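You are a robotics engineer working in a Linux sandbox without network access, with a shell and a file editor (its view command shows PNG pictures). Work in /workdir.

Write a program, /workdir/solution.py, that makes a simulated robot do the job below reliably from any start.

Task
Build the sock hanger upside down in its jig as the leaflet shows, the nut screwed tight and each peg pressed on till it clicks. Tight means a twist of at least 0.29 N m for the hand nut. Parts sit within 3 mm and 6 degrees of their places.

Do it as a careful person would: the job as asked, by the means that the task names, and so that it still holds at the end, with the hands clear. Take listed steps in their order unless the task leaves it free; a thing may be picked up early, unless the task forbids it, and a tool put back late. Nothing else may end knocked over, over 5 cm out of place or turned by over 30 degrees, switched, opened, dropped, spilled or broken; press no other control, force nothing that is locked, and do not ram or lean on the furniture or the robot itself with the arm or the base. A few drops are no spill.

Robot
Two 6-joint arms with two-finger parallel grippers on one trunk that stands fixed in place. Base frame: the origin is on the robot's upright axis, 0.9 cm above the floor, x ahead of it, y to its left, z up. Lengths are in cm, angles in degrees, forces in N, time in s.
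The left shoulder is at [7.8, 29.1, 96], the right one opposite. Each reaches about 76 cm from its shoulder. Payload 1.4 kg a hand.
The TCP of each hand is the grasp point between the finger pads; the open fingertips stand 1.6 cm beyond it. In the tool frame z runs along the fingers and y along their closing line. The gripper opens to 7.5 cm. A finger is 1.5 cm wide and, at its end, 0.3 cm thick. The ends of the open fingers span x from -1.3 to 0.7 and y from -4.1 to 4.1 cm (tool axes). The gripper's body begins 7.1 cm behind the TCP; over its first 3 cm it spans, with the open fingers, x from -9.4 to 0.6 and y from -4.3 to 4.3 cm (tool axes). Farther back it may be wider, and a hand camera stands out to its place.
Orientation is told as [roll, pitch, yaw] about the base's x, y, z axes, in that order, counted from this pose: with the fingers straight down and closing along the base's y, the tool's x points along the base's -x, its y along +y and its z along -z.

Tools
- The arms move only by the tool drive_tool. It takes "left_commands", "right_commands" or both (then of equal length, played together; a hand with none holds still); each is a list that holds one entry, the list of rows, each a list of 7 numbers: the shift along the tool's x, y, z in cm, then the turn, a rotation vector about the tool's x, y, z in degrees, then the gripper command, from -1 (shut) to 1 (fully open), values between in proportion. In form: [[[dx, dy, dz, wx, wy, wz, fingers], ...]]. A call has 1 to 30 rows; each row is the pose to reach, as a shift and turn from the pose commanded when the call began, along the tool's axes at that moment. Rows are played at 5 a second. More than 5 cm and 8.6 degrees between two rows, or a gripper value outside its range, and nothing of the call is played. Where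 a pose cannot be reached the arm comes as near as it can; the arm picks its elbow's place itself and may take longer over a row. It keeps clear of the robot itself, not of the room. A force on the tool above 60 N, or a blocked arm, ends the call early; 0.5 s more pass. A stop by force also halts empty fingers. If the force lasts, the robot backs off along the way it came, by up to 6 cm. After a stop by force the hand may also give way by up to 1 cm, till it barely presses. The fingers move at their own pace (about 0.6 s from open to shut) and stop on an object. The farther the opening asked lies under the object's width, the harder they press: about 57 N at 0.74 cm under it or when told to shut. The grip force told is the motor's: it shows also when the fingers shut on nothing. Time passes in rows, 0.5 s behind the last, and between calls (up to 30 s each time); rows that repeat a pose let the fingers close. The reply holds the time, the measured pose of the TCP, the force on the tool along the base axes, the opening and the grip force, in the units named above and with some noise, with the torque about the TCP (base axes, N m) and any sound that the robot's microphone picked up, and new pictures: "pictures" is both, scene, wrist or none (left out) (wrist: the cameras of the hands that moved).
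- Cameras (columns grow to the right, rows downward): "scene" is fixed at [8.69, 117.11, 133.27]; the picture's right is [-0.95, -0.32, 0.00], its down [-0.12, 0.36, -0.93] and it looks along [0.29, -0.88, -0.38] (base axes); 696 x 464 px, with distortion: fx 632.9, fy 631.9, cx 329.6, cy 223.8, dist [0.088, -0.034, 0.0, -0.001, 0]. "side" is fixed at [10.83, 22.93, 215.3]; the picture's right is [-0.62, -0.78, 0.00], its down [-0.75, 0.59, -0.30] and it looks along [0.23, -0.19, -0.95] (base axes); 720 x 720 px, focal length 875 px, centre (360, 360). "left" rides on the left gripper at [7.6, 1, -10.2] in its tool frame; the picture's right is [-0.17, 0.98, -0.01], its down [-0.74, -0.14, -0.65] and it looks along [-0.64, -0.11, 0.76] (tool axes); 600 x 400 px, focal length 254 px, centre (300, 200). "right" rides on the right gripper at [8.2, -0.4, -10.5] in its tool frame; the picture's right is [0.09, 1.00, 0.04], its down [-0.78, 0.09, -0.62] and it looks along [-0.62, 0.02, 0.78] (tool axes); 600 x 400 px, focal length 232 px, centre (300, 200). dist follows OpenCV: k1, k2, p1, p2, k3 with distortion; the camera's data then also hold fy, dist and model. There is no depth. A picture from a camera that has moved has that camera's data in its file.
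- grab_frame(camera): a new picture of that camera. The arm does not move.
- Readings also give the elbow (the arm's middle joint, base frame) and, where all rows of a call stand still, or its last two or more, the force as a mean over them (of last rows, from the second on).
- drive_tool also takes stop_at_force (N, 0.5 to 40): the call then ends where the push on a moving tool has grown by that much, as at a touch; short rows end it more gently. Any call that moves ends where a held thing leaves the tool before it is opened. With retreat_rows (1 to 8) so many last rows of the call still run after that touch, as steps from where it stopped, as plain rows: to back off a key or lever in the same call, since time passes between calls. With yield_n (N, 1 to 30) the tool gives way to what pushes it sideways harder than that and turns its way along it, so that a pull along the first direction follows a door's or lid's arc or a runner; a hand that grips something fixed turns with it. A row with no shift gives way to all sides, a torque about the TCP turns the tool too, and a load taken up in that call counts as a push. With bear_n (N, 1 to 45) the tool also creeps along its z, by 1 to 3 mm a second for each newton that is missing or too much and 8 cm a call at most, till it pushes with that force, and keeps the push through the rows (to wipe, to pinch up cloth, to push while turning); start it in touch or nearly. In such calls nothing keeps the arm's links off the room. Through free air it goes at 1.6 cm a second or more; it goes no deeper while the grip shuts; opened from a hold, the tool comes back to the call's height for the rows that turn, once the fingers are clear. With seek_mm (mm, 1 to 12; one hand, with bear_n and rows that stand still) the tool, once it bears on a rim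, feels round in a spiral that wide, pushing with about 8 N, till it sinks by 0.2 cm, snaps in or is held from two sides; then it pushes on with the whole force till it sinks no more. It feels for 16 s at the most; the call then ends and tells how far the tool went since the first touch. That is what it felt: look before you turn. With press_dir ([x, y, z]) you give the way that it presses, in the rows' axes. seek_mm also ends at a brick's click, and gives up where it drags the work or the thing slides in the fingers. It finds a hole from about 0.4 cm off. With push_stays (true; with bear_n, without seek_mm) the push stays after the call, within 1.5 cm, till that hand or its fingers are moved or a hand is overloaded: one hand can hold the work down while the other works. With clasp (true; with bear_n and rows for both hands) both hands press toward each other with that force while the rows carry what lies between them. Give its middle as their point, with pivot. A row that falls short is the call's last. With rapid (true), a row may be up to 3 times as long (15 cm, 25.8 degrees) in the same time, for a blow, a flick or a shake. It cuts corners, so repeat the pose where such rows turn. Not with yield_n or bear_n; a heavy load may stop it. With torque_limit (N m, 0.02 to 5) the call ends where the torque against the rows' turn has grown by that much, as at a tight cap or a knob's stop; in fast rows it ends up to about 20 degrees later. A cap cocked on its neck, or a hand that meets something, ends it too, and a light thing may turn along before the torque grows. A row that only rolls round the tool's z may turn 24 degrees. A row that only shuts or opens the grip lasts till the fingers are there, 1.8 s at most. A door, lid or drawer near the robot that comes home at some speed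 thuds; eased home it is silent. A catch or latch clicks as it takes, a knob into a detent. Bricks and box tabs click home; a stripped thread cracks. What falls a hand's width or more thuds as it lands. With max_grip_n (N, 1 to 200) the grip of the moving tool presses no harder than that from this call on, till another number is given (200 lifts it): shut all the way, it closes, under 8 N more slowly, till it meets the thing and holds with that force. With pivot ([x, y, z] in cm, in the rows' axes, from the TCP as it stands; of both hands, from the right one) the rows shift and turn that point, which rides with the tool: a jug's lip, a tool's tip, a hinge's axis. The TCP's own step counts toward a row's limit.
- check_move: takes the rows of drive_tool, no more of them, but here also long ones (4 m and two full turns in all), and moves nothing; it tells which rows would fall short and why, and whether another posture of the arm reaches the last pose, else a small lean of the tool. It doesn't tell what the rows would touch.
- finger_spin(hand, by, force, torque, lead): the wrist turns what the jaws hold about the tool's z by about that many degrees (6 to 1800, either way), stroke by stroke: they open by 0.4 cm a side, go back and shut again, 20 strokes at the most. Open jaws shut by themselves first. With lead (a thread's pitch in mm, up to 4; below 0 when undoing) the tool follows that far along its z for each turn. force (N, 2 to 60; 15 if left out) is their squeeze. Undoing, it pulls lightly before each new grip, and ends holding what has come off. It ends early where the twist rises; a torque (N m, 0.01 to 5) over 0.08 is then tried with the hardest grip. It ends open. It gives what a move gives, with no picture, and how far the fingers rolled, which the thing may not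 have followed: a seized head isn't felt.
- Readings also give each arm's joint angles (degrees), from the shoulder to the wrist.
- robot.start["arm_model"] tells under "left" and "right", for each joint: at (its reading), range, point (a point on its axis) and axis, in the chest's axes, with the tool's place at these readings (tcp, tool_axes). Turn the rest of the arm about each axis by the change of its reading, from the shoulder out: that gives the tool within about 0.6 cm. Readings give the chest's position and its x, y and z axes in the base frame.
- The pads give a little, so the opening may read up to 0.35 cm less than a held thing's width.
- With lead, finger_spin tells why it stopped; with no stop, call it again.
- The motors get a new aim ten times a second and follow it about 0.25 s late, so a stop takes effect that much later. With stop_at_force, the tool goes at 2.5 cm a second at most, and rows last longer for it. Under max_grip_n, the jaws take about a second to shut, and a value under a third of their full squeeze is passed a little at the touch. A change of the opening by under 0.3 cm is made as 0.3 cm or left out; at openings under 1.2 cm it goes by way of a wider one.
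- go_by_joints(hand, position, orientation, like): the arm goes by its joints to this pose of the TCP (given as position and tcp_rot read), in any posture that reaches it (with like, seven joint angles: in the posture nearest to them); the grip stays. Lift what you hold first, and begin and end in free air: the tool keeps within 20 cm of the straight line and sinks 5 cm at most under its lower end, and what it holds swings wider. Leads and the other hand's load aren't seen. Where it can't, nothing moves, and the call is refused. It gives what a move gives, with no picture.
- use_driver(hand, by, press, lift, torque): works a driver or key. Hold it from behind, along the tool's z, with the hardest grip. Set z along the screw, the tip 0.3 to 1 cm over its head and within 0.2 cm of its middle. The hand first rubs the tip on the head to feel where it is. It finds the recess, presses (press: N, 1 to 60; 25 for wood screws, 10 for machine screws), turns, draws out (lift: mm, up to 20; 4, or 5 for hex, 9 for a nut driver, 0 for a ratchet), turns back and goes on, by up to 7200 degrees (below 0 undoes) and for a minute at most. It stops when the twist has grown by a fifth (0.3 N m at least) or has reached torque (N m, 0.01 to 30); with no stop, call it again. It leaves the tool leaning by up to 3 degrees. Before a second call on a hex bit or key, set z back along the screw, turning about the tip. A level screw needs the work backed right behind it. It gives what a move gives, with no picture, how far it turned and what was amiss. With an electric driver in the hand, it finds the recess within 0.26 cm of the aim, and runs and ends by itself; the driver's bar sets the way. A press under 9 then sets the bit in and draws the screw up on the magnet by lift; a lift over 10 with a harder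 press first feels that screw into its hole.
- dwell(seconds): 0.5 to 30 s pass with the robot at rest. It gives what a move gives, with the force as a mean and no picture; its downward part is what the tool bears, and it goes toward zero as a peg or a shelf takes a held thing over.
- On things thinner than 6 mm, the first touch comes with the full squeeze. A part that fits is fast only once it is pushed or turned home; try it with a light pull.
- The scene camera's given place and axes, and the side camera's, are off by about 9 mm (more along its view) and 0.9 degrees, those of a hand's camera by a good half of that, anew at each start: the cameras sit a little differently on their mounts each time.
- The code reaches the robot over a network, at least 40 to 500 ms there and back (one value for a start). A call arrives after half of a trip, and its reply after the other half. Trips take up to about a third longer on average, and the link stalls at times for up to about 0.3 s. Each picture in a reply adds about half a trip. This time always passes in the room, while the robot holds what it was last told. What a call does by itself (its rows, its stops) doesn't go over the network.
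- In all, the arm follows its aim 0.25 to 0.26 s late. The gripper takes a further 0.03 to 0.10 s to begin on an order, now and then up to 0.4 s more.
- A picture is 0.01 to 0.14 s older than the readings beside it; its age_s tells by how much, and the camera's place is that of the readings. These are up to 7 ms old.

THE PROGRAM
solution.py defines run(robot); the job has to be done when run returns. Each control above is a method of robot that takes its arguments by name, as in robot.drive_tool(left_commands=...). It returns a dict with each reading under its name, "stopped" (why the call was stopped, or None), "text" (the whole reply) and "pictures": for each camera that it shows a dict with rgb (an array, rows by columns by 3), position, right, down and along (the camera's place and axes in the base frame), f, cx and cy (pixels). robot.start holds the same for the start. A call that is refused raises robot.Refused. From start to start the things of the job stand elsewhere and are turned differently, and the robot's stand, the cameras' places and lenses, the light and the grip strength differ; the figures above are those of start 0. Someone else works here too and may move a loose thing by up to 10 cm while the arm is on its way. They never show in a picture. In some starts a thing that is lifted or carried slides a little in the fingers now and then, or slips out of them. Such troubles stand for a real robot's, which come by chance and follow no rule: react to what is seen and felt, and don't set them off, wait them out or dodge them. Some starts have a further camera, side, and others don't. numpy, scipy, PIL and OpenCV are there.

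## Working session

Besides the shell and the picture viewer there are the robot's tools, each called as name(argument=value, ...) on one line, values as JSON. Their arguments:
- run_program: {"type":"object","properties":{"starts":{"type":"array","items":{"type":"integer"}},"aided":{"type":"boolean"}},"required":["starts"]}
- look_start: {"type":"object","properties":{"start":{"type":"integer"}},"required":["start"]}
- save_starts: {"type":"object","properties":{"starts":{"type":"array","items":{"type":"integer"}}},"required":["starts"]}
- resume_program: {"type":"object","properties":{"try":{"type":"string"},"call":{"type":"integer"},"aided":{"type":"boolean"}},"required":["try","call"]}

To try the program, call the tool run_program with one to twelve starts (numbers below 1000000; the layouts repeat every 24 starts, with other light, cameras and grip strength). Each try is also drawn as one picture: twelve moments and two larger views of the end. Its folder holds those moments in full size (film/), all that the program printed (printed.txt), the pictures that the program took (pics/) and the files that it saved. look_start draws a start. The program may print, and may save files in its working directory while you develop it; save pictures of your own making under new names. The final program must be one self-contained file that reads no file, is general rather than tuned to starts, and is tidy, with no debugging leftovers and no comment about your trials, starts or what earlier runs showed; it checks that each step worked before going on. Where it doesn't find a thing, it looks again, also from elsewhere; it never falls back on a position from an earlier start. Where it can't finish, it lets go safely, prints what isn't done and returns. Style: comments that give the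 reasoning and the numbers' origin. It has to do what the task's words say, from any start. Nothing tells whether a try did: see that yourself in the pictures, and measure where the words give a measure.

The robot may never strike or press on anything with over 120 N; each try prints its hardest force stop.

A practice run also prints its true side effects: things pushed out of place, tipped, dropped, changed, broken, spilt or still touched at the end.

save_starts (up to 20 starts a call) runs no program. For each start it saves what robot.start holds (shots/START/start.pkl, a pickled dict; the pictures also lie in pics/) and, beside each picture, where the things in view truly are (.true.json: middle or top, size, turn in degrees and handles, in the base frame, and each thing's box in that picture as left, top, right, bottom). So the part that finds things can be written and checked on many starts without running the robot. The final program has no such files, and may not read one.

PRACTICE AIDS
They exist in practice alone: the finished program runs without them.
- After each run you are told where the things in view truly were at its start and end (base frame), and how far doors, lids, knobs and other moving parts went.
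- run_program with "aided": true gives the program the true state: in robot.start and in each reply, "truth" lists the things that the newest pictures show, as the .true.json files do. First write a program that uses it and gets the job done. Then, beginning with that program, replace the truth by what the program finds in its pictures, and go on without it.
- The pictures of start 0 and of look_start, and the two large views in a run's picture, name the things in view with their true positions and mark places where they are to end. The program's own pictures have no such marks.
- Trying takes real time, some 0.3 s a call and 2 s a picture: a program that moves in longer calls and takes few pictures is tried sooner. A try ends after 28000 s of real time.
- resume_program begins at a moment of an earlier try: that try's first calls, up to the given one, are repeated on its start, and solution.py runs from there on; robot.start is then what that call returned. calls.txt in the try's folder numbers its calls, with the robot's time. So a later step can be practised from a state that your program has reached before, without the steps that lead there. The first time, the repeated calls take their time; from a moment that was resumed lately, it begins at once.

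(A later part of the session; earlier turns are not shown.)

```bash
cd /workdir && python dev/brief.py 036 11 | head -120
```

```text
  77 STOCK 0.975 
  77 CLEAR? yellow [35.88 -7.19 75.24] 6.5 0.6
  77 v195  yellow l x2.9 y0 t44 s0/0 (36,-7) c9.4 relay |T
 114 CLEAR? blue [63. -8.13 74.62] 9.3 8.3
 114 CLEAR? red [ 56.86 -19.89 75.57] 13.4 1.7
 114 v200  red r x2.9 y0 t34 s10/0 (57,-20) c12.3 relay | !the right arm stopped: stopped in row 3 (right hand): the forc
 162 v206  teal l x-2.4 y0 t44 s0/0 (34,14) c1.9 seat |hllwC
 225 v217  teal r x-2.4 y0 t44 s0/0 (52,20) c2.8 seat |hl !the arm sits oddly in the fingers
 289 v229  teal r x-2.4 y0 t44 s0/0 (48,16) c5.2 seat |hl !the arm sits oddly in the fingers
 352 v244  teal l x-2.4 y0 t0 s0/0 (30,11) c10.3 relay |T
 391 v249  teal r x-2.4 y0 t24 s0/0 (32,12) c1.4 seat |hllwC
 467 v260  teal l x-2.4 y0 t12 s0/0 (52,16) c10.6 relay |T
 503 v265  teal r x-2.4 y180 t24 s0/0 (32,12) c1.5 seat |hllwC
 565 v276  teal l x-2.4 y0 t24 s0/0 (60,10) c10.4 relay |T
 600 v281  teal l x-2.4 y180 t24 s0/0 (52,16) c1.3 seat |hlC
 640 v290  orange l x0.0 y0 t34 s270/0 (31,26) c1.6 seat |hlwC
 676 v300  dark r x0.0 y0 t24 s0/0 (39,-49) c1.2 seat |hlC
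 714 v309  TIGHTEN right (0, 0.4, 0, 12) 138 -79 |oooooooooT
1087 v319  yellow r x2.9 y0 t-12 s0/0 (28,-13) c1.1 seat |hhlspC
1143 v331  PRESS right (0, 1.5, 0, 12) 96 -51 |(35)
1174 v333  yellow l x2.9 y0 t-12 s0/0 (40,22) c1.2 seat |hlUhlUhlsUhlUhlUhlUU !the peg did not find its pin
1324 v367  yellow l x2.9 y0 t-24 s0/0 (52,14) c1.3 seat |hlUhlUhlUhlUhlUhlUU !the peg did not find its pin
1462 v400  yellow l x2.9 y0 t-32 s0/0 (52,14) c1.6 seat |hlUhlspC
1529 v417  PRESS right (0, 1.5, 0, 24) 68 -2 |(40)
1572 v419  yellow r x2.9 y180 t44 s0/0 (52,-47) c1.7 seat |hlUhlUhlsC
1661 v437  yellow r x2.9 y0 t-24 s-30/0 (59,-34) c6.5 seat |hlUhlUhlUhlUhlUhlUU !the peg did not find its pin
1811 v471  yellow l x2.9 y0 t-12 s0/0 (27,19) c1.2 seat | !the hand does not get over the peg
1835 v475  yellow l x2.9 y0 t-24 s0/0 (27,19) c2.2 seat |hlUhlUhlspC
1908 v494  PRESS right (0, 1.5, 0, 12) 152 -72 |(40)
1948 v496  blue r x2.9 y0 t-12 s0/0 (36,-35) c1.2 seat |hlUhlUhlUhlUhlspC
2072 v523  PRESS right (0, 1.5, 0, 24) 61 -37 |(35)
2101 v525  blue r x2.9 y0 t-24 s0/0 (32,-25) c1.6 seat |hlspC
2156 v536  PRESS left (0, 1.5, 0, 34) 5 -58 |(40)
2197 v538  blue r x2.9 y180 t44 s0/0 (61,-43) c1.6 seat |hlhlUhlsUhlhlhlU !the peg did not find its pin
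2345 v564  blue r x2.9 y180 t34 s0/0 (38,21) c1.6 seat |hlUhlUhlUhlUhlUhlUU !the peg did not find its pin
2466 v591  blue r x2.9 y180 t24 s0/0 (61,-26) c2.1 seat |hlUhlUhlUhlUhlUhlUU !the peg did not find its pin
2591 v618  blue l x2.9 y0 t-12 s10/0 (32,19) c2.7 seat |hlhlUhlhlhlhlUU !the peg did not find its pin
2714 v642  blue l x2.9 y0 t-24 s0/0 (52,14) c1.1 seat |hlUhlhlUhlhlhlU !the peg did not find its pin
2816 v665  blue l x2.9 y0 t-32 s0/0 (52,14) c1.3 seat |hlhlhlhlhlhl !the peg did not find its pin
2914 v685  blue l x2.9 y0 t-12 s0/0 (52,14) c4.2 seat |hlUhlhlUhlUhlUhlUU !the peg did not find its pin
```

```bash
cd /workdir && wc -l src/* && ls runs/036_start11 | head -50 && cat src/70_job.py
```

```text
   144 src/10_geom.py
   105 src/20_shape.py
    61 src/25_kit.py
   270 src/30_vision.py
   180 src/35_estimator.py
   311 src/40_hand.py
   145 src/50_cell.py
   372 src/55_find.py
   245 src/60_plan.py
   149 src/62_rake.py
   279 src/65_handling.py
   146 src/68_fasten.py
   217 src/70_job.py
   100 src/90_dbg.py
  2724 total
blue0.5.pkl
blue1.0.pkl
blue1.5.pkl
blue2.0.pkl
calls.txt
dark0.5.pkl
dark1.0.pkl
dbg.txt
film
film.png
lead.txt
orange1.0.pkl
pics
printed.txt
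solution.py
stock.pkl
teal1.0.pkl
teal2.0.pkl
teal3.0.pkl
teal4.0.pkl
v
yellow0.5.pkl
yellow1.0.pkl
yellow1.5.pkl
yellow2.0.pkl
yellow3.0.pkl
yellow3.5.pkl
yellow4.0.pkl

# ---------------------------------------------------------------------------
# The job, in the leaflet's order: the arms on the hub's pins, the disc, the
# nut, yellow pegs on the inner studs, blue ones on the outer, red on the nut
# ---------------------------------------------------------------------------

class Job(Fastener):
    RISKY = 11  # what a grip costs whose fingers come down 40 degrees askew, or brush another part

    def __init__(self, robot):
        super().__init__(robot)
        self.planner, self.seats, self.troubles = Raker(self), {}, (Setback, robot.Refused)
        self.ready, self.strokes_left = set(), 50

    def seats_for(self, material, built):
        """The leaflet's places for the parts of a colour, on what has been built so far."""
        if material == "teal":
            places = [(self.hub, pose(axes=turn(Z * 90 * k)) @ pose(X * (PIN_RADIUS - ARM_HOLE))) for k in range(4)]
        elif material == "orange":
            places = [(self.hub, pose(Z * ARM_HEIGHT))]
        elif material == "dark":
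            places = [(built["orange"][0].part, pose(Z * DISC_HEIGHT))]
        elif material == "red":
            places = [(built["dark"][0].part, pose(Z * NUT_HEIGHT))]
        else:
            places = [(arm.part, pose((ARM_STUDS[material], 0, ARM_HEIGHT))) for arm in built["teal"]]
        return [Seat(*place) for place in places]

    def confirm(self, hand, seat):
        """Check that a part shows on its seat, from other sides too if need be. If not, it is loose again, or lost."""
        part, picture = seat.part, hand.picture()
        for attempt in range(4):
            if attempt:
                hand, picture = self.inspect(self.middle(part))
            for thing in (self.jig, seat.base):
                self.track(hand, picture, thing)
            there, free = (self.fit(hand, picture, part, doubt(slack, 8 * slack)) for slack in (0, 0.4))
            shift = norm(apply(free.pose, self.hole(part)) - apply(there.start, self.hole(part)))
            moved = free.support > 0.7 and free.merit > there.merit + 0.12
            askew = moved and shift > (0.7 if part.kind == "peg" else 0.4)
            dbg("  CONFIRM", "%.2f/%.2f %.2f/%.2f shift %.2f" % (there.support, free.support, there.merit, free.merit, shift), truth_of(part, self.scale))  #DBG
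            if askew and attempt:
                break
            if moved and not askew:
                part.frame = free.pose
                self.estimator.put(part, doubt(0.2, 3), seat.base)
            if not askew and self.track(hand, picture, part) or part.kind == "peg" and seat.fast:
                return
        seat.part, seat.fast, part.mounted = None, False, False
        if askew:
            part.frame = free.pose
            self.estimator.put(part, doubt(0.2, 3), seat.base)
        else:
            self.lose(part)
        raise Setback(f"the {part.kind} did not stay on its seat")

    def mount(self, leg):
        hand, part, seat = leg.hand, leg.part, leg.seat
        if part.kind == "peg":
            seat.fast = self.plug(leg)
        else:
            self.thread(leg)
        if part.kind in ("arm", "disc"):
            self.lower(leg)
            seat.fast = True
        self.let_go(hand, seat)
        self.confirm(hand, seat)

    def carry(self, leg):
        style = leg.hand, leg.grasp.yaw, leg.grasp.tilt
        toll = self.planner.mistrust[style] + 3
        self.planner.mistrust[style] += toll  # it stays only if the leg fails
        self.pick(leg)
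        if leg.seat:
            self.mount(leg)
            self.planner.mistrust.clear()
        else:
            if leg.end is not None:
                self.lay_down(leg.hand, leg.end)
            self.planner.mistrust[style] -= toll

    def rake(self, part, seats):
        """Slide a part along till it is easy to grip; tells whether there was a way to."""
        raked = False
        while part and self.strokes_left and (stroke := self.planner.stroke_for(part)):
            raked = True
            self.strokes_left -= 1
            if stroke.fetch:
                self.planner.mistrust[stroke.hand] += 0.5  # if it gets nowhere, the other hand is to try
                self.carry(stroke.fetch)
            elif (part := self.stroke(part, stroke)) and (leg := self.planner.plan(part, seats, True)) and leg.risk < self.RISKY - 3:
                break
        for hand in self.hands:
            if hand.held:
                self.lay_down(hand, self.planner.spot_for(hand))
        return raked

    def make_ready(self):
        """Clear the jig, and fetch what is out of reach or would be once the hanger stands; tells whether all is ready."""
        built, ghosts = {}, []
        for material, (kind, count) in KIT.items():
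            self.gather(material, count)
            seats = built[material] = self.seats_for(material, built)
            for seat in seats:
                seat.part = Thing(kind, SHAPES[kind], material, seat.pose(self.scale))
                seat.part.mounted = True
                ghosts.append(seat.part)
            for part in self.loose(material):
                if part not in self.ready and self.fetch(part, seats, ghosts):
                    return False
                self.ready.add(part)
        return True

    def fetch(self, part, seats, ghosts):
        """Take a part a step toward the open table if it lies in the jig, or badly; tells whether it did."""
        later, in_jig = self.planner.plan(part, seats, True, ghosts), self.heights(self.middle(part)[None], ("jig",))[0]
        hemmed_in = in_jig or not later or later.risk > 5 and norm(part.position - self.jig.position) < 22
        now = hemmed_in and self.planner.plan(part, seats, True, direct=False)
        if hemmed_in: dbg("CLEAR?", part.material, part.position, later and round(later.risk, 1), now and round(now.risk, 1))  #DBG
        leg = now if now and (in_jig or not later or later.risk > now.risk + 3) else later
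        if (not leg or leg.risk > self.RISKY) and self.rake(part, seats):
            return True
        if leg is not later:
            self.carry(leg)
        return leg is not later

    def advance(self, material, seats):
        """Take a loose part of a colour one step toward one of these seats."""
        self.gather(material, len(seats), 1)
        parts = self.loose(material)
        # Far seats first: the hand has to reach over the near ones.
        for seat in sorted(seats, key=lambda seat: -norm(seat.pose(self.scale)[:2, 3])):
            for relays, limit in ((False, 9), (True, math.inf)):
                legs = [self.planner.plan(part, [seat], relays) for part in parts]
                legs = [leg for leg in legs if leg and leg.cost < limit]
                if legs:
                    leg = min(legs, key=lambda leg: leg.cost)
                    if leg.risk < self.RISKY + 3 or not self.rake(leg.part, seats):
                        self.carry(leg)
                    return
        if not any(self.rake(part, seats) for part in parts):
            raise Setback(f"no {material} {KIT[material][0]} is in sight and in reach")

    def fill(self, material):
        """Take the next step with the parts of a colour; tells whether they are all fast on their seats."""
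        seats = self.seats.setdefault(material, self.seats_for(material, self.seats))
        for seat in seats:
            if seat.part and not seat.fast:
                if seat.tried:
                    self.confirm(self.inspect(seat.part.position)[0], seat)
                seat.tried = True
                seat.fast = self.tighten(seat) if seat.part.kind == "nut" else self.press_home(seat)
                break
        else:
            if not all(seat.part for seat in seats):
                self.advance(material, [seat for seat in seats if seat.part is None])
        checkpoint(self, material + str(sum(bool(seat.part) + bool(seat.fast) for seat in seats) / 2))  #DBG
        return all(seat.fast for seat in seats)

    def recover(self):
        """Lift the hands out of trouble, and lay down what they still hold."""
        for hand in self.hands:
            if not hand.parked:
                hand.relax()
                if not hand.held and hand.opening < hand.gap + 0.1:
                    hand.grip(hand.gap + SPARE)
                hand.move(nudged(hand.model.pose, Z * np.clip(self.table + 20 - hand.model.pose[2, 3], 0, 3.5)))
            if hand.held and hand.gap < 0.2:
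                self.lose(hand.held)
                hand.held = None
            elif hand.held:
                self.lay_down(hand, self.planner.spot_for(hand))

    def persist(self, step, *arguments):
        """Repeat a step till it tells that it is done; after a setback, get clear first."""
        setback = None
        for _ in range(40):
            try:
                if setback:
                    self.recover()
                setback = None
                if step(*arguments):
                    return
            except self.troubles as trouble:
                setback = trouble
                dbg("SETBACK", setback); DBG["setbacks"] += 1; assert DBG["setbacks"] < DBG["most"]  #DBG
        raise setback or Setback("it makes no headway")

    def build(self):
        for step in (self.survey, self.take_stock, self.make_ready):
            self.persist(step)
        for material in KIT:
            self.persist(self.fill, material)

    def withdraw(self):
        """Put down what is still held, and park both hands clear of the work."""
        self.recover()
        for hand in self.hands:
            if not hand.parked:
                self.travel(hand, hand.park)
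        return True

    def undone(self):
        counts = {material: count - sum(seat.fast for seat in self.seats.get(material, ())) for material, (_, count) in KIT.items()}
        return ", ".join(f"{count} {material} {KIT[material][0]}(s)" for material, count in counts.items() if count)


def run(robot):
    job = Job(robot)
    try:
        job.build()
        print("The sock hanger is built: the nut is tight and every peg is home.")
    except job.troubles as trouble:
        print(f"Stopped, as {trouble}. Not fixed in place: {job.undone()}.")
    with contextlib.suppress(*job.troubles):
        job.persist(job.withdraw)
    flush_pic()  #DBG
```

```bash
cd /workdir && cat src/65_handling.py src/68_fasten.py src/25_kit.py
```

```text
# ---------------------------------------------------------------------------
# Handling: picking a part up, laying it down, and getting it onto its pin
# ---------------------------------------------------------------------------

# How far the pin, screw or stud that a part goes onto stands above the part's seat.
PIN_TOPS = {"arm": PIN_HEIGHT, "disc": SCREW_HEIGHT - ARM_HEIGHT, "nut": SCREW_HEIGHT - ARM_HEIGHT - DISC_HEIGHT,
            "peg": STUD_HEIGHT}


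class Handler(Finder):
    def hole(self, part):
        """The mouth of a part's hole, in its own frame."""
        return X * ARM_HOLE * self.scale * (part.kind == "arm")

    def pick(self, leg):
        hand, part, grasp = leg.hand, leg.part, leg.grasp
        dbg("PICK", part.kind, part.material, hand.side, grasp.label, leg.skew, part.position, "cost %.1f" % leg.cost, "seat" if leg.seat else "relay")  #DBG

        approach, span, _ = grasp.askew(part.kind, *leg.skew)

        def tool(rise):
            return nudged(bearing(part) @ approach, Z * rise)

        planned = tool(0)
        self.travel(hand, hand.model.links_for(tool(3.5)), span * self.scale + SPARE, picture=True)
        picture = hand.picture()
        self.track(hand, picture, hand.fingers, 30)
        self.scan(hand, picture)
        moved = inverse(planned) @ tool(0)
        if part not in self.things or norm(moved[:3, 3]) > 1.2 or norm(turn_of(moved[:3, :3])) > 15:
            raise Setback(f"the {part.kind} is not where it was")
        for _ in range(3):
            hand.settle(tool(1.5), within=0.35)
            self.estimator.loosen(part, doubt((0.1, 0.1, 0.02), 1))
            self.look(hand, [part])
            if norm((hand.model.pose - tool(0))[:2, 3]) < 0.35:
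                break
        else:
            raise Setback(f"the hand does not get over the {part.kind}")
        try:
            if leg.skew[1] or hand.model.links[2] < -42 and part.kind != "arm":
                self.scoop(hand, part, grasp, tool(0))
            else:
                hand.move(tool(0))
                hand.settle(tool(0), within=0.12)
                self.shut(hand, part, grasp, tool(0))
        except Setback:
            self.lose(part)  # it wasn't there, or it has been pushed: it has to be found anew
            raise
        self.take(hand, part, grasp)
        hand.move(nudged(hand.model.pose, Z * 3.5), picture=True)
        self.check_hold(hand)
        dbg("  lifted gap", hand.gap, truth_of(part, self.scale))  #DBG

    def scoop(self, hand, part, grasp, tool):
        """Shut the fingers with their tips bearing lightly on the floor: for a leaning grip, or a stretched, unsteady arm."""
        hand.follow([hand.model.links_for(tool), hand.model.links_for(nudged(tool, -Z * 0.6)) + hand.push_offset(tool[:3, 3], -Z * 2)])
        dbg("    scoop err", hand.model.pose[:3, 3] - tool[:3, 3])  #DBG
        for opening in np.arange(hand.gap - 1, grasp.width, -1.2):
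            hand.grip(opening)
        dbg("    scoop err", hand.model.pose[:3, 3] - tool[:3, 3])  #DBG
        self.shut(hand, part, grasp, hand.model.pose)

    def shut(self, hand, part, grasp, tool):
        """Shut the fingers on a part, if they have got to their pose, and check that it is between them."""
        dbg("    at grasp err", hand.model.pose[:3, 3] - tool[:3, 3], truth_of(part, self.scale))  #DBG
        if norm((hand.model.pose - tool)[:3, 3]) > 0.55:
            raise Setback(f"the fingers do not get around the {part.kind}")
        hand.grip(0)
        if not max(0.2, grasp.width * self.scale - 0.75) < hand.gap < grasp.width * self.scale + 0.3:
            dbg("  gap", hand.gap)  #DBG
            hand.grip(max(hand.gap, grasp.width * self.scale) + SPARE)
            raise Setback(f"the fingers have missed the {part.kind}")

    def take(self, hand, part, grasp):
        """From now on the part rides with the hand, squared up and centred between its fingers."""
        pinch = grasp.pinch[:3, 3]
        frame = inverse(hand.model.pose) @ part.pose @ pose(pinch)
        frame = nudged(frame, -Y * frame[1, 3], swing(frame[:3, :3] @ (frame[1, :3] * grasp.square), Y))
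        part.frame, part.holder, part.mounted, hand.held = frame @ pose(-pinch), hand.model, False, part
        self.estimator.put(part, doubt((0.15, 0.07, 0.15), (2, 4, 2)))

    def check_hold(self, hand):
        """Find the held part in the fingers anew: it may have slid, or slipped out."""
        part, picture = hand.held, hand.picture()
        if hand.gap < 0.2:
            raise Setback(f"the {part.kind} is not in the fingers")
        if part.kind == "peg" and hand.gap < 3:  # the pads have rolled it till its sides or its jaws' backs lie flat on them
            along = part.frame[:3, 2]
            side = unit(np.cross(Y, along))
            frames = [pose(part.frame[:3, 3], np.array([x, np.cross(along, x), along]).T) for x in (side, np.cross(along, side))]
            merits = []
            for part.frame in frames:
                merits.append(self.fit(hand, picture, part).merit)
            part.frame = frames[np.argmax(merits)]
        slides = [((slide, 0.02, slide), (0.5, 2 + 10 * slide, 0.5)) for slide in (0.05, 0.3, 0.8)]
        fits = [self.fit(hand, picture, part, doubt(*slide, hand.model.pose[:3, :3])) for slide in slides]
        best = np.argmax([fit.merit - 0.05 * rank for rank, fit in enumerate(fits)])
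        self.estimator.loosen(part, doubt(*slides[best]))
        # Glare may take half of its edges, and the hub may hide nearly all of it.
        if not self.track(hand, picture, part, support=0.45) and fits[0].outline > 70:
            raise Setback(f"the {part.kind} sits oddly in the fingers")

    def let_go(self, hand, seat=None):
        """Take the push off, open the fingers and rise clear; the part stays where it is, or settles on its seat."""
        part = hand.held
        hand.relax()
        part.frame, part.holder, hand.held = part.pose, None, None
        self.estimator.put(part, doubt(0.2, 3))
        if seat:
            goal = seat.pose(self.scale)
            axes = goal[:3, :3] if part.kind == "arm" else turn(swing(part.pose[:3, 2], Z)) @ part.pose[:3, :3]
            # A nut that is not yet screwed on, or a peg that has not clicked, stands about 6 mm high.
            part.frame, part.mounted, seat.part = pose(goal[:3, 3] + Z * 0.6 * (not seat.fast), axes), True, part
            slack = doubt((0.05, 0.05, 0.05 if seat.fast else 0.3), (0.5, 0.5, 5 if part.kind == "peg" else 1))
            self.estimator.put(part, slack, seat.base)
        hand.grip(hand.gap + SPARE)
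        hand.move(nudged(hand.model.pose, Z * 3.5), picture=True)

    def lay_down(self, hand, tool):
        """Put the held part down with the tool at this pose, after a look that the spot is still free."""
        part = hand.held
        self.travel(hand, hand.model.links_for(nudged(tool, Z * 3.5)), picture=True)
        self.scan(hand, hand.picture())
        cloud = apply(tool @ part.frame, CLOUDS[part.kind] * self.scale)
        if self.heights(cloud, PARTS).any():
            raise Setback("something lies on the spot")
        tool = nudged(tool, Z * (self.table - cloud[:, 2].min()))
        hand.move(tool)
        hand.settle(tool, within=0.15, tries=1)
        self.let_go(hand)
        middle = self.middle(part)
        part.frame, slack = self.resting(part.kind, middle, heading(part.pose[:3, 2 if part.kind == "peg" else 0]), part)
        self.estimator.put(part, slack, self.jig)
        part.trust = 0.5
        if part not in self.scan(hand, hand.picture()):  # it may cling to a pad; opening wide shakes it off
            dbg("  UNSEEN after laying", truth_of(part, self.scale))  #DBG
            clear = (gap for gap in (hand.OPEN, 6, 4.5) if self.cost_at(hand, hand.model.links, gap, self.obstacles(hand)) < CLASH)
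            hand.grip(max(next(clear, 0), hand.gap), picture=True)
            self.scan(hand, hand.picture())
        dbg("  laid", part in self.things, truth_of(part, self.scale))  #DBG

    def stroke(self, part, stroke):
        """Slide a part along, with the tip bearing lightly on the floor, and find it anew; gives it, or None."""
        (_, hand, tool, shift, _), before, count = stroke, self.middle(part), len(self.loose(part.material))
        self.planner.mistrust[hand, heading(shift) // 45] += 1  # it stays only if the part doesn't move
        self.travel(hand, hand.model.links_for(nudged(tool, Z * 3.5)), 0, picture=True)
        if hand.held:
            frame = hand.held.frame
            self.check_hold(hand)
            if norm(hand.held.frame[:3, 0] - frame[:3, 0]) > 0.05:
                raise Setback("the stick has slid in the fingers")
        self.scan(hand, hand.picture())
        if part not in self.things or norm(self.middle(part) - before) > 1.2:
            raise Setback(f"the {part.kind} is not where it was")
        tool = nudged(tool, self.middle(part) - before)
        hand.settle(nudged(tool, Z * 1.8), within=0.25)
        press = hand.push_offset(before, -Z * 2)
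        path = [hand.model.links_for(nudged(tool, shift * share)) for share in np.linspace(0, 1, int(2 * norm(shift)))]
        hand.follow(path[:1] + [links + press for links in path], free=False)
        hand.move(nudged(tool, shift - unit(shift) * 0.4 + Z * 3.5), picture=True)
        dbg("  RAKED", shift, truth_of(part, self.scale), "yaw before %.0f" % heading(part.pose[:3, 2 * (part.kind == "peg")]), hand.model.links.round())  #DBG
        part.frame = nudged(part.frame, shift / 2)
        self.lose(part)
        others = self.loose(part.material)
        self.scan(hand, hand.picture())
        self.gather(part.material, count)
        part = next((new for new in self.loose(part.material) if new not in others), None)
        self.planner.mistrust[hand, heading(shift) // 45] -= bool(part and norm(self.middle(part) - before) > 1)
        return part

    def over_seat(self, leg, rise):
        """The tool's pose that holds the part upright, this high over its seat."""
        goal = leg.seat.pose(self.scale)
        if leg.part.kind != "arm":  # a round part goes on at the heading that was planned for the tool
            axes = (leg.end @ leg.part.frame)[:3, :3]
            goal = pose(goal[:3, 3], turn(swing(axes[:, 2], goal[:3, 2])) @ axes)
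        return nudged(goal, Z * rise) @ inverse(leg.part.frame)

    def miss(self, part, seat):
        return apply(part.pose, self.hole(part)) - apply(seat.pose(self.scale), self.hole(part))

    def rattle(self, amount):
        """The hanger sits loosely in its jig, so it may have shifted as a whole."""
        self.estimator.loosen_together([thing for thing in self.things if thing.mounted], self.hub.position,
                                       amount**2 * doubt((0.02, 0.02, 0.01), (0.05, 0.05, 0.3)))

    def sight(self, leg):
        """How far the held part's hole is from its seat, by one picture of both."""
        hand, part, base = leg.hand, leg.part, leg.seat.base
        self.estimator.loosen(part, doubt((0.03, 0.02, 0.03), (0.3, 0.7, 0.3)))
        self.estimator.loosen(base, doubt((0.01, 0.01, 0.005), (0.03, 0.03, 0.1)))
        self.rattle(1)
        picture = hand.picture()
        if not self.track(hand, picture, part, 1):
            self.check_hold(hand)
        for thing in self.things:
            if thing.mounted:
                self.track(hand, picture, thing, 1 if thing is base else 5, 0.45 if thing is self.hub else 0.6)
        return self.miss(part, leg.seat)

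    def landings(self, leg, catch):
        """Set the held part down on its pin, again and again; the hole finds the pin from as far off as catch.

        After each landing near the pin, this gives the part's height over its seat, and the height of the pin's top.
        Resting there, the part's height is known, so one picture tells the miss in both level directions. Each
        landing that fails rules out a spot, so the aim moves on.
        """
        hand, part = leg.hand, leg.part
        top = PIN_TOPS[part.kind] * self.scale
        self.travel(hand, hand.model.links_for(self.over_seat(leg, top + 2.2)), picture=True)
        self.check_hold(hand)
        self.look(hand, [self.jig])
        self.rattle(2)
        self.sight(leg)
        spots = level_grid((0, 0), 0.6, 0.025).reshape(-1, 3)[:, :2]
        untried, aim, slide, levels, bias = np.ones(len(spots)), np.zeros(2), np.zeros(2), [], np.zeros(3)
        for _ in range(6):
            for _ in range(3):
                hand.move(nudged(self.over_seat(leg, top + 0.6), bias), picture=True)
                miss = self.sight(leg)
                dbg("  hover", miss, truth_of(part, self.scale))  #DBG
                if norm((miss - bias)[:2]) < 0.4 and miss[2] < top + 1.2:
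                    break
            for _ in range(6):
                hole = apply(part.frame, self.hole(part))
                target = apply(leg.seat.pose(self.scale), self.hole(part)) + bias + (*(aim - slide), top)
                hand.line_up(hole, target, catch / 2)
                hand.land(hole, target)
                miss = self.push(leg, 2, 2)
                dbg("  land", miss, "want", bias + (*aim, top), truth_of(part, self.scale))  #DBG
                if norm(miss[:2]) < 0.5:
                    yield miss[2], top + bias[2]
                if norm(miss[:2]) > 0.7 or not -0.4 < miss[2] - top < 0.8:
                    break
                ray = unit(target - hand.model.camera[:3, 3])
                spread = 0.2**2 * np.outer(ray, ray) + np.diag([0.05, 0.05, 0.08])**2  # a picture tells little of range
                gain = spread[2] / spread[2, 2]
                levels.append(miss[2] - top)
                landed = (miss - gain * levels[-1])[:2]
                slide = np.clip(slide + 0.4 * (landed - aim), -0.2, 0.2)
                bias, spread = gain * max(np.median(levels[-4:]), -0.05), (spread - np.outer(gain, spread[2]))[:2, :2]
                untried *= 1 - 0.8 * ramp(norm(spots - landed), 1.4 * catch, 0.6 * catch)
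                chance = untried * np.exp(-np.sqrt((spots @ np.linalg.inv(spread) * spots).sum(1)))
                aim = spots[ndimage.gaussian_filter(chance.reshape(49, 49), 26 * catch).argmax()]
                if angle_between(part.pose[:3, 2], Z) > 3.5 or norm(self.miss(part, leg.seat) - miss) > 0.6:
                    break
            short = top + 1 - self.miss(part, leg.seat)[2]
            if short > 0:
                hand.move(nudged(hand.model.pose, Z * short))
        raise Setback(f"the {part.kind} did not find its pin")

    def push(self, leg, force, shaking, depth=0.4, rub=0):
        """Push the held part down lightly; gives its miss after that."""
        leg.hand.sink(apply(leg.part.frame, self.hole(leg.part)), force, depth, shaking, rub)
        return self.sight(leg)

    def thread(self, leg):
        """Get the held part's hole over its pin, which leaves about a millimetre of room: it is on once it has sunk by 2 mm."""
        for level, top in self.landings(leg, 0.065):
            miss = self.push(leg, 3, 2.5) if 0.06 < top - level < 0.3 else self.miss(leg.part, leg.seat)
            if miss[2] != level: dbg("  sink", miss, truth_of(leg.part, self.scale))  #DBG
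            if max(top, level) - miss[2] > 0.22 and norm(miss[:2]) < 0.5:
                return

    def lower(self, leg):
        """Slide an arm or the disc down its pin. An arm that rests on the hub's ribs is rubbed across till it drops between them."""
        height = self.miss(leg.part, leg.seat)[2]
        for rub in (2.5, 3.5, 4.5, 5):
            if height < 0.35:
                return
            height = self.push(leg, 1.5, 2, min(height, 0.8), rub * (leg.part.kind == "arm"))[2]
            dbg("  lower", self.miss(leg.part, leg.seat), truth_of(leg.part, self.scale))  #DBG
        if height > 0.9:
            raise Setback(f"the {leg.part.kind} does not go down")



# ---------------------------------------------------------------------------
# Fastening: the nut's thread and the pegs' snaps
# ---------------------------------------------------------------------------

class Fastener(Handler):
    # In N cm: what the task asks, and what is aimed at, since the reading scatters. Once the nut is down, a step
    # of 14 degrees adds 10 to 30, and the thread bears over 140.
    ASKED, TIGHT = 29, 62

    def grips_on(self, seat, low, high, width):
        """The ways to grip a round part on its seat: a hand, a grasp, and its longest clockwise run of yaws."""
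        grips, middle = [], seat.pose(self.scale)[:3, 3]
        for hand, tilt in itertools.product(self.hands, (0, 12, 24, 34, 42)):
            grasp, runs = Grasp(0, low, high, 0, tilt, width, 0), [[]]
            for yaw in range(180, -180, -7):
                tool = pose(middle, turn(Z * yaw)) @ grasp.tool
                links = hand.model.links_for(np.array([tool, nudged(tool, Z * 4.5)]))
                if joint_room(links).min() > 4 and self.cost_at(hand, links[0], width + SPARE, self.obstacles(hand, seat.part)) < 3:
                    runs[-1].append(yaw)
                else:
                    runs.append([])
            if any(runs):
                grips.append((hand, grasp, max(runs, key=len)))
        if not grips:
            raise Setback(f"no hand reaches the {seat.part.kind}")
        return grips

    def watch(self, hand, seat):
        """See how far down a part on its seat has come; tells whether it showed."""
        self.estimator.loosen(seat.part, doubt((0.02, 0.02, 0.15), 0.2))
        self.rattle(3)
        return self.look(hand, [self.jig, self.hub, seat.base, seat.part])[-1]

    def tighten(self, seat):
        """Screw the nut down stroke by stroke. The tool has to lean to reach it, so it swings about the screw."""
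        nut = seat.part
        hand, grasp, yaws = max(self.grips_on(seat, 0.4, 1.3, 2 * NUT_RADIUS), key=lambda grip: len(grip[2]) - 8 * grip[1].cost)
        opening = grasp.width * self.scale + 1.5 * SPARE
        dbg("TIGHTEN", hand.side, grasp.label, yaws[0], yaws[-1])  #DBG

        def path(angles, rise):
            return [hand.model.links_for(pose(nut.position + Z * rise, turn(Z * yaw)) @ grasp.tool) for yaw in angles]

        self.travel(hand, path(yaws, 3.5)[0], opening, picture=True)
        # The wrist feels this share of the twist, on top of what it reads at each step while the nut runs freely.
        share, idle, strains = math.cos(grasp.tilt * RAD), np.full(len(yaws[2::2]), 15.0), []
        for _ in range(11 * 360 // (7 * len(yaws))):  # the thread is about eight turns long
            self.watch(hand, seat)
            dbg("  stroke", self.miss(nut, seat), truth_of(nut, self.scale))  #DBG
            tool = pose(nut.position, turn(Z * yaws[0])) @ grasp.tool
            hand.settle(tool, within=0.16)
            self.shut(hand, nut, grasp, tool)
            felt = hand.wring(path(yaws[2::2], -0.1), idle + share * self.TIGHT)
            hand.grip(opening)
            strains += [twist for twist in (felt - idle) / share if twist > self.ASKED]
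            idle = np.fmin(idle, felt + 3)
            # Slippery pads slide round the nut before the aim is reached: a dozen steps above what is asked will do.
            if len(strains) > 12 or max(strains, default=0) > self.TIGHT:
                hand.move(nudged(hand.model.pose, Z * 3.5), picture=True)
                self.watch(hand, seat)
                dbg("  TIGHT", self.miss(nut, seat), truth_of(nut, self.scale), np.round(strains))  #DBG
                return self.miss(nut, seat)[2] < 0.4
            hand.follow(path(yaws[2 * np.isfinite(felt).sum()::-1], 0.2), picture=True)
        return False

    def click(self, hand, peg, leans=(0,)):
        """Press a peg that stands on its stud, harder each time, till it snaps home; tells whether it did."""
        joints, start, foot = hand.model.joints, hand.model.pose, peg.position
        # Push fits take up to 38 N, and about four fifths of the commanded force get past the joints' friction.
        offsets = [hand.strongest_push(foot, force, leans) for force in np.geomspace(9, 50, 16)]
        with contextlib.suppress(Setback):
            for offset in offsets:
                if offset is None or hand.heard_snap or norm((hand.model.pose - start)[:3, 3]) > 3.5:
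                    break
                hand.play([joints + offset])
                dbg("  press %.0f" % (np.geomspace(9, 50, 16)[[o is offset for o in offsets].index(True)]), hand.reply[hand.side + "_force"], (hand.model.pose - start)[:3, 3], hand.heard_snap)  #DBG
        return hand.heard_snap

    def clings(self, leg):
        """Whether the held peg stays on its stud at a light pull: then the soft arm gives way, or the hanger comes along."""
        hand, seat = leg.hand, leg.seat
        hand.relax()
        before = self.miss(leg.part, seat)
        hand.move(nudged(hand.model.pose, Z * 2.5), free=False, picture=True)
        rise, picture = self.miss(leg.part, seat)[2] - before[2], hand.picture()
        fit = max((self.fit(hand, picture, seat.base, doubt((0.1, 0.1, 0.7), 2), Z * lift) for lift in (0, rise)), key=lambda fit: fit.merit)
        lift = apply(fit.pose - fit.start, seat.frame[:3, 3] * self.scale)[2] * (fit.support > 0.6)
        dbg("  pull rise %.2f lift %.2f sup %.2f" % (rise, lift, fit.support), truth_of(leg.part, self.scale))  #DBG
        return norm(before[:2]) < 0.6 and rise - max(lift, 0) < 1.3

    def plug(self, leg):
        """Get the held peg onto its stud and press it; tells whether it has clicked.

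        The socket grips the stud at once. A loose one shows that by giving way to 8 N, a tight one by not lifting off.
        """
        hand, peg, landed = leg.hand, leg.part, None
        hand.heard_snap = False

        def sunk(miss, height):
            return norm(miss[:2]) < 0.5 and -0.25 < miss[2] < height

        try:
            for level, top in self.landings(leg, 0.14):
                landed = hand.model.pose
                if hand.heard_snap or level > -0.25 and sunk(self.push(leg, 8, 2.5), max(top, level) - 0.15):
                    dbg("  sink", self.miss(peg, leg.seat), truth_of(peg, self.scale))  #DBG
                    if self.click(hand, peg):
                        return True
                    hand.relax()
                    if sunk(self.sight(leg), max(top - 0.4, level - 0.25)):
                        dbg("  pressed", self.miss(peg, leg.seat), truth_of(peg, self.scale))  #DBG
                        return False
                if hand.heard_snap or self.clings(leg):
                    break
        except Setback:
            if landed is None or not (hand.heard_snap or self.clings(leg)):  # or else the hanger would be carried off
                raise
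        if not hand.heard_snap:
            hand.move(landed, free=False)
        return self.click(hand, peg)

    def press_home(self, seat):
        """A level tool presses with only 20 N; for more, grip the peg anew from above, with the fingertips on its socket."""
        peg = seat.part
        hand, grasp, yaws = min(self.grips_on(seat, 1.5, 4.2, 2 * PEG_RADIUS), key=lambda grip: grip[1].cost + 1 / len(grip[2]))
        yaw, opening = yaws[len(yaws) // 2], grasp.width * self.scale + 2 * SPARE
        dbg("PRESS", hand.side, grasp.label, yaws[0], yaws[-1])  #DBG

        def tool(rise):  # a loose peg may lean on its stud
            return pose(peg.position, turn(swing(Z, peg.pose[:3, 2])) @ turn(Z * yaw)) @ pose(Z * rise) @ grasp.tool

        self.travel(hand, hand.model.links_for(tool(5.5)), opening, picture=True)
        self.watch(hand, seat)
        hand.settle(tool(4.5), within=0.3)
        hand.settle(tool(0), within=0.16)
        self.shut(hand, peg, grasp, tool(0))
        if angle_between(peg.pose[:3, 2], Z) > 4:
            peg.frame = pose(peg.position, turn(swing(peg.pose[:3, 2], Z)) @ peg.pose[:3, :3])
            hand.move(tool(0))
        hand.heard_snap = False
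        self.click(hand, peg, range(0, 25, 3))
        hand.relax()
        hand.grip(opening)
        hand.move(nudged(hand.model.pose, Z * 5.5), picture=True)
        return self.watch(hand, seat) and norm(self.miss(peg, seat)) < 0.15 or hand.heard_snap
# ---------------------------------------------------------------------------
# The kit. Its dimensions were measured in close pictures from many sides, at
# the size at which a hanger arm is 14.4 cm long; the estimator finds the size
# of the kit at hand. Each part has its origin in the middle of its foot and z
# upward, as it will sit in the hanger.
# ---------------------------------------------------------------------------

PLATE = 0.8  # thickness of the jig's base and of the pin board
DECK = 7.6  # height of the jig's posts and of the hub's plate, on which the arms lie
PIN_RADIUS, PIN_HEIGHT, SCREW_HEIGHT = 2.86, 1.05, 3.1  # on the hub
ARM_HALF_WIDTH, ARM_HEIGHT, ARM_HOLE, ARM_STUDS = 0.75, 1.07, -6.065, {"yellow": -0.765, "blue": 5.98}
DISC_RADIUS, DISC_HEIGHT = 2.76, 0.8
NUT_RADIUS, NUT_HEIGHT = 1.31, 1.54
PEG_RADIUS, PEG_LENGTH = 0.805, 5.33
STUD_RADIUS, STUD_HEIGHT = 0.27, 0.91
LEAFLET_LEAN = 29
TABLE_GUESS = 74.0  # a usual table; it only starts the search, and the cameras find the true height


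def stud(foot, x=0.0, y=0.0, height=STUD_HEIGHT, radius=STUD_RADIUS):
    return lathe([(radius, foot), (radius, foot + height)], x, y, 12)


PEG_JAW = ([(0.46, 1.27), (0.74, 1.27), (0.57, 3.08), (0.21, 3.08)],
           [(0, 3.08), (0.57, 3.08), (0.635, 4.2), (0.32, PEG_LENGTH), (0, 4.98)])
SHAPES = {
    "jig": Shape([solid @ turn(Z * 45).T for solid in (box(-12.97, 12.97, -12.97, 12.97, 0, PLATE),
                                                       box(-3.81, 3.81, -3.81, 3.81, PLATE, 7.05))]
                 + four_times(box(9.7, 15.39, -1.1, 1.1, PLATE, DECK)), 0.6),
    "hub": Shape([lathe([(4.63, -0.39), (4.63, 0)], sides=64), lathe([(0.86, 0), (0.86, ARM_HEIGHT)]),
                  stud(ARM_HEIGHT, height=SCREW_HEIGHT - ARM_HEIGHT, radius=0.36)]
                 + four_times(stud(0, PIN_RADIUS, height=PIN_HEIGHT))
                 + four_times(box(1.95, 4.42, 0.845, 1.1, 0, 0.62)) + four_times(box(1.95, 4.42, -1.1, -0.845, 0, 0.62)),
                 0.27),
    "board": Shape([box(-8.15, 8.15, -8.15, 8.15, 0, PLATE)]
                   + [stud(PLATE, x, y, 0.7, 0.245) for x in (-5.48, 0, 5.48) for y in (-5.48, 0, 5.48)], 0.47),
    "leaflet": Shape([box(0, 0.3, -21, 21, 0, 30) @ turn(Y * LEAFLET_LEAN).T], 1.0),
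    "arm": Shape([box(-7.2, 7.2, -ARM_HALF_WIDTH, ARM_HALF_WIDTH, 0, ARM_HEIGHT)]
                 + [stud(ARM_HEIGHT, x) for x in ARM_STUDS.values()], 0.27, [circle(0.34, ARM_HEIGHT, ARM_HOLE, sides=12)]),
    "disc": Shape([lathe([(DISC_RADIUS, 0), (DISC_RADIUS, DISC_HEIGHT)], sides=48)], 0.27,
                  [circle(0.41, DISC_HEIGHT, sides=12)]),
    "nut": Shape([lathe([(NUT_RADIUS, 0), (NUT_RADIUS, 1.3), (1.17, NUT_HEIGHT)]), stud(NUT_HEIGHT)], 0.19),
    "peg": Shape([lathe([(PEG_RADIUS, 0), (PEG_RADIUS, 1.27)])]
                 + [slab([(side * x, z) for x, z in outline], 0.578) for side in (1, -1) for outline in PEG_JAW], 0.17),
}
CLOUDS = {kind: SHAPES[kind].cloud(0.5) for kind in ("arm", "disc", "nut", "peg")}

# The robot's own shapes, measured the same way. A finger's origin lies on its pad, level with the TCP.
FINGER_TIP, FINGER_WAIST = (-0.7, 0.54, 0, 0.283, 1.58), (-2.93, 0.535, 0.066, 0.75, -1.06)
FINGER_ROOT, FINGER_END = (-5.9, 0.595, 0.329, 2.337, -4.975), (-5.9, 0.595, 0.37, 2.52, -6.2)
SHUT_TIP = frustum((*FINGER_TIP[:2], -FINGER_TIP[3], *FINGER_TIP[3:]))[0]
PALM = Shape([box(-9.4, 0.7, -7, 7, -9, -5.7)], 5)  # as far as it hides things from its camera
SHELF = Shape([box(-9, 15, -42.5, 42.5, 79, 87.5), lathe([(5, 87), (5, 150)])], 5)  # the arms stand on it


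@functools.lru_cache(64)
def fingers_at(gap):
    solids = frustum(FINGER_TIP, FINGER_WAIST), frustum(FINGER_WAIST, FINGER_ROOT, FINGER_END)
    return Shape([(solid + Y * gap / 2) * (1, side, 1) for side in (1, -1) for solid in solids], 0.27)
```

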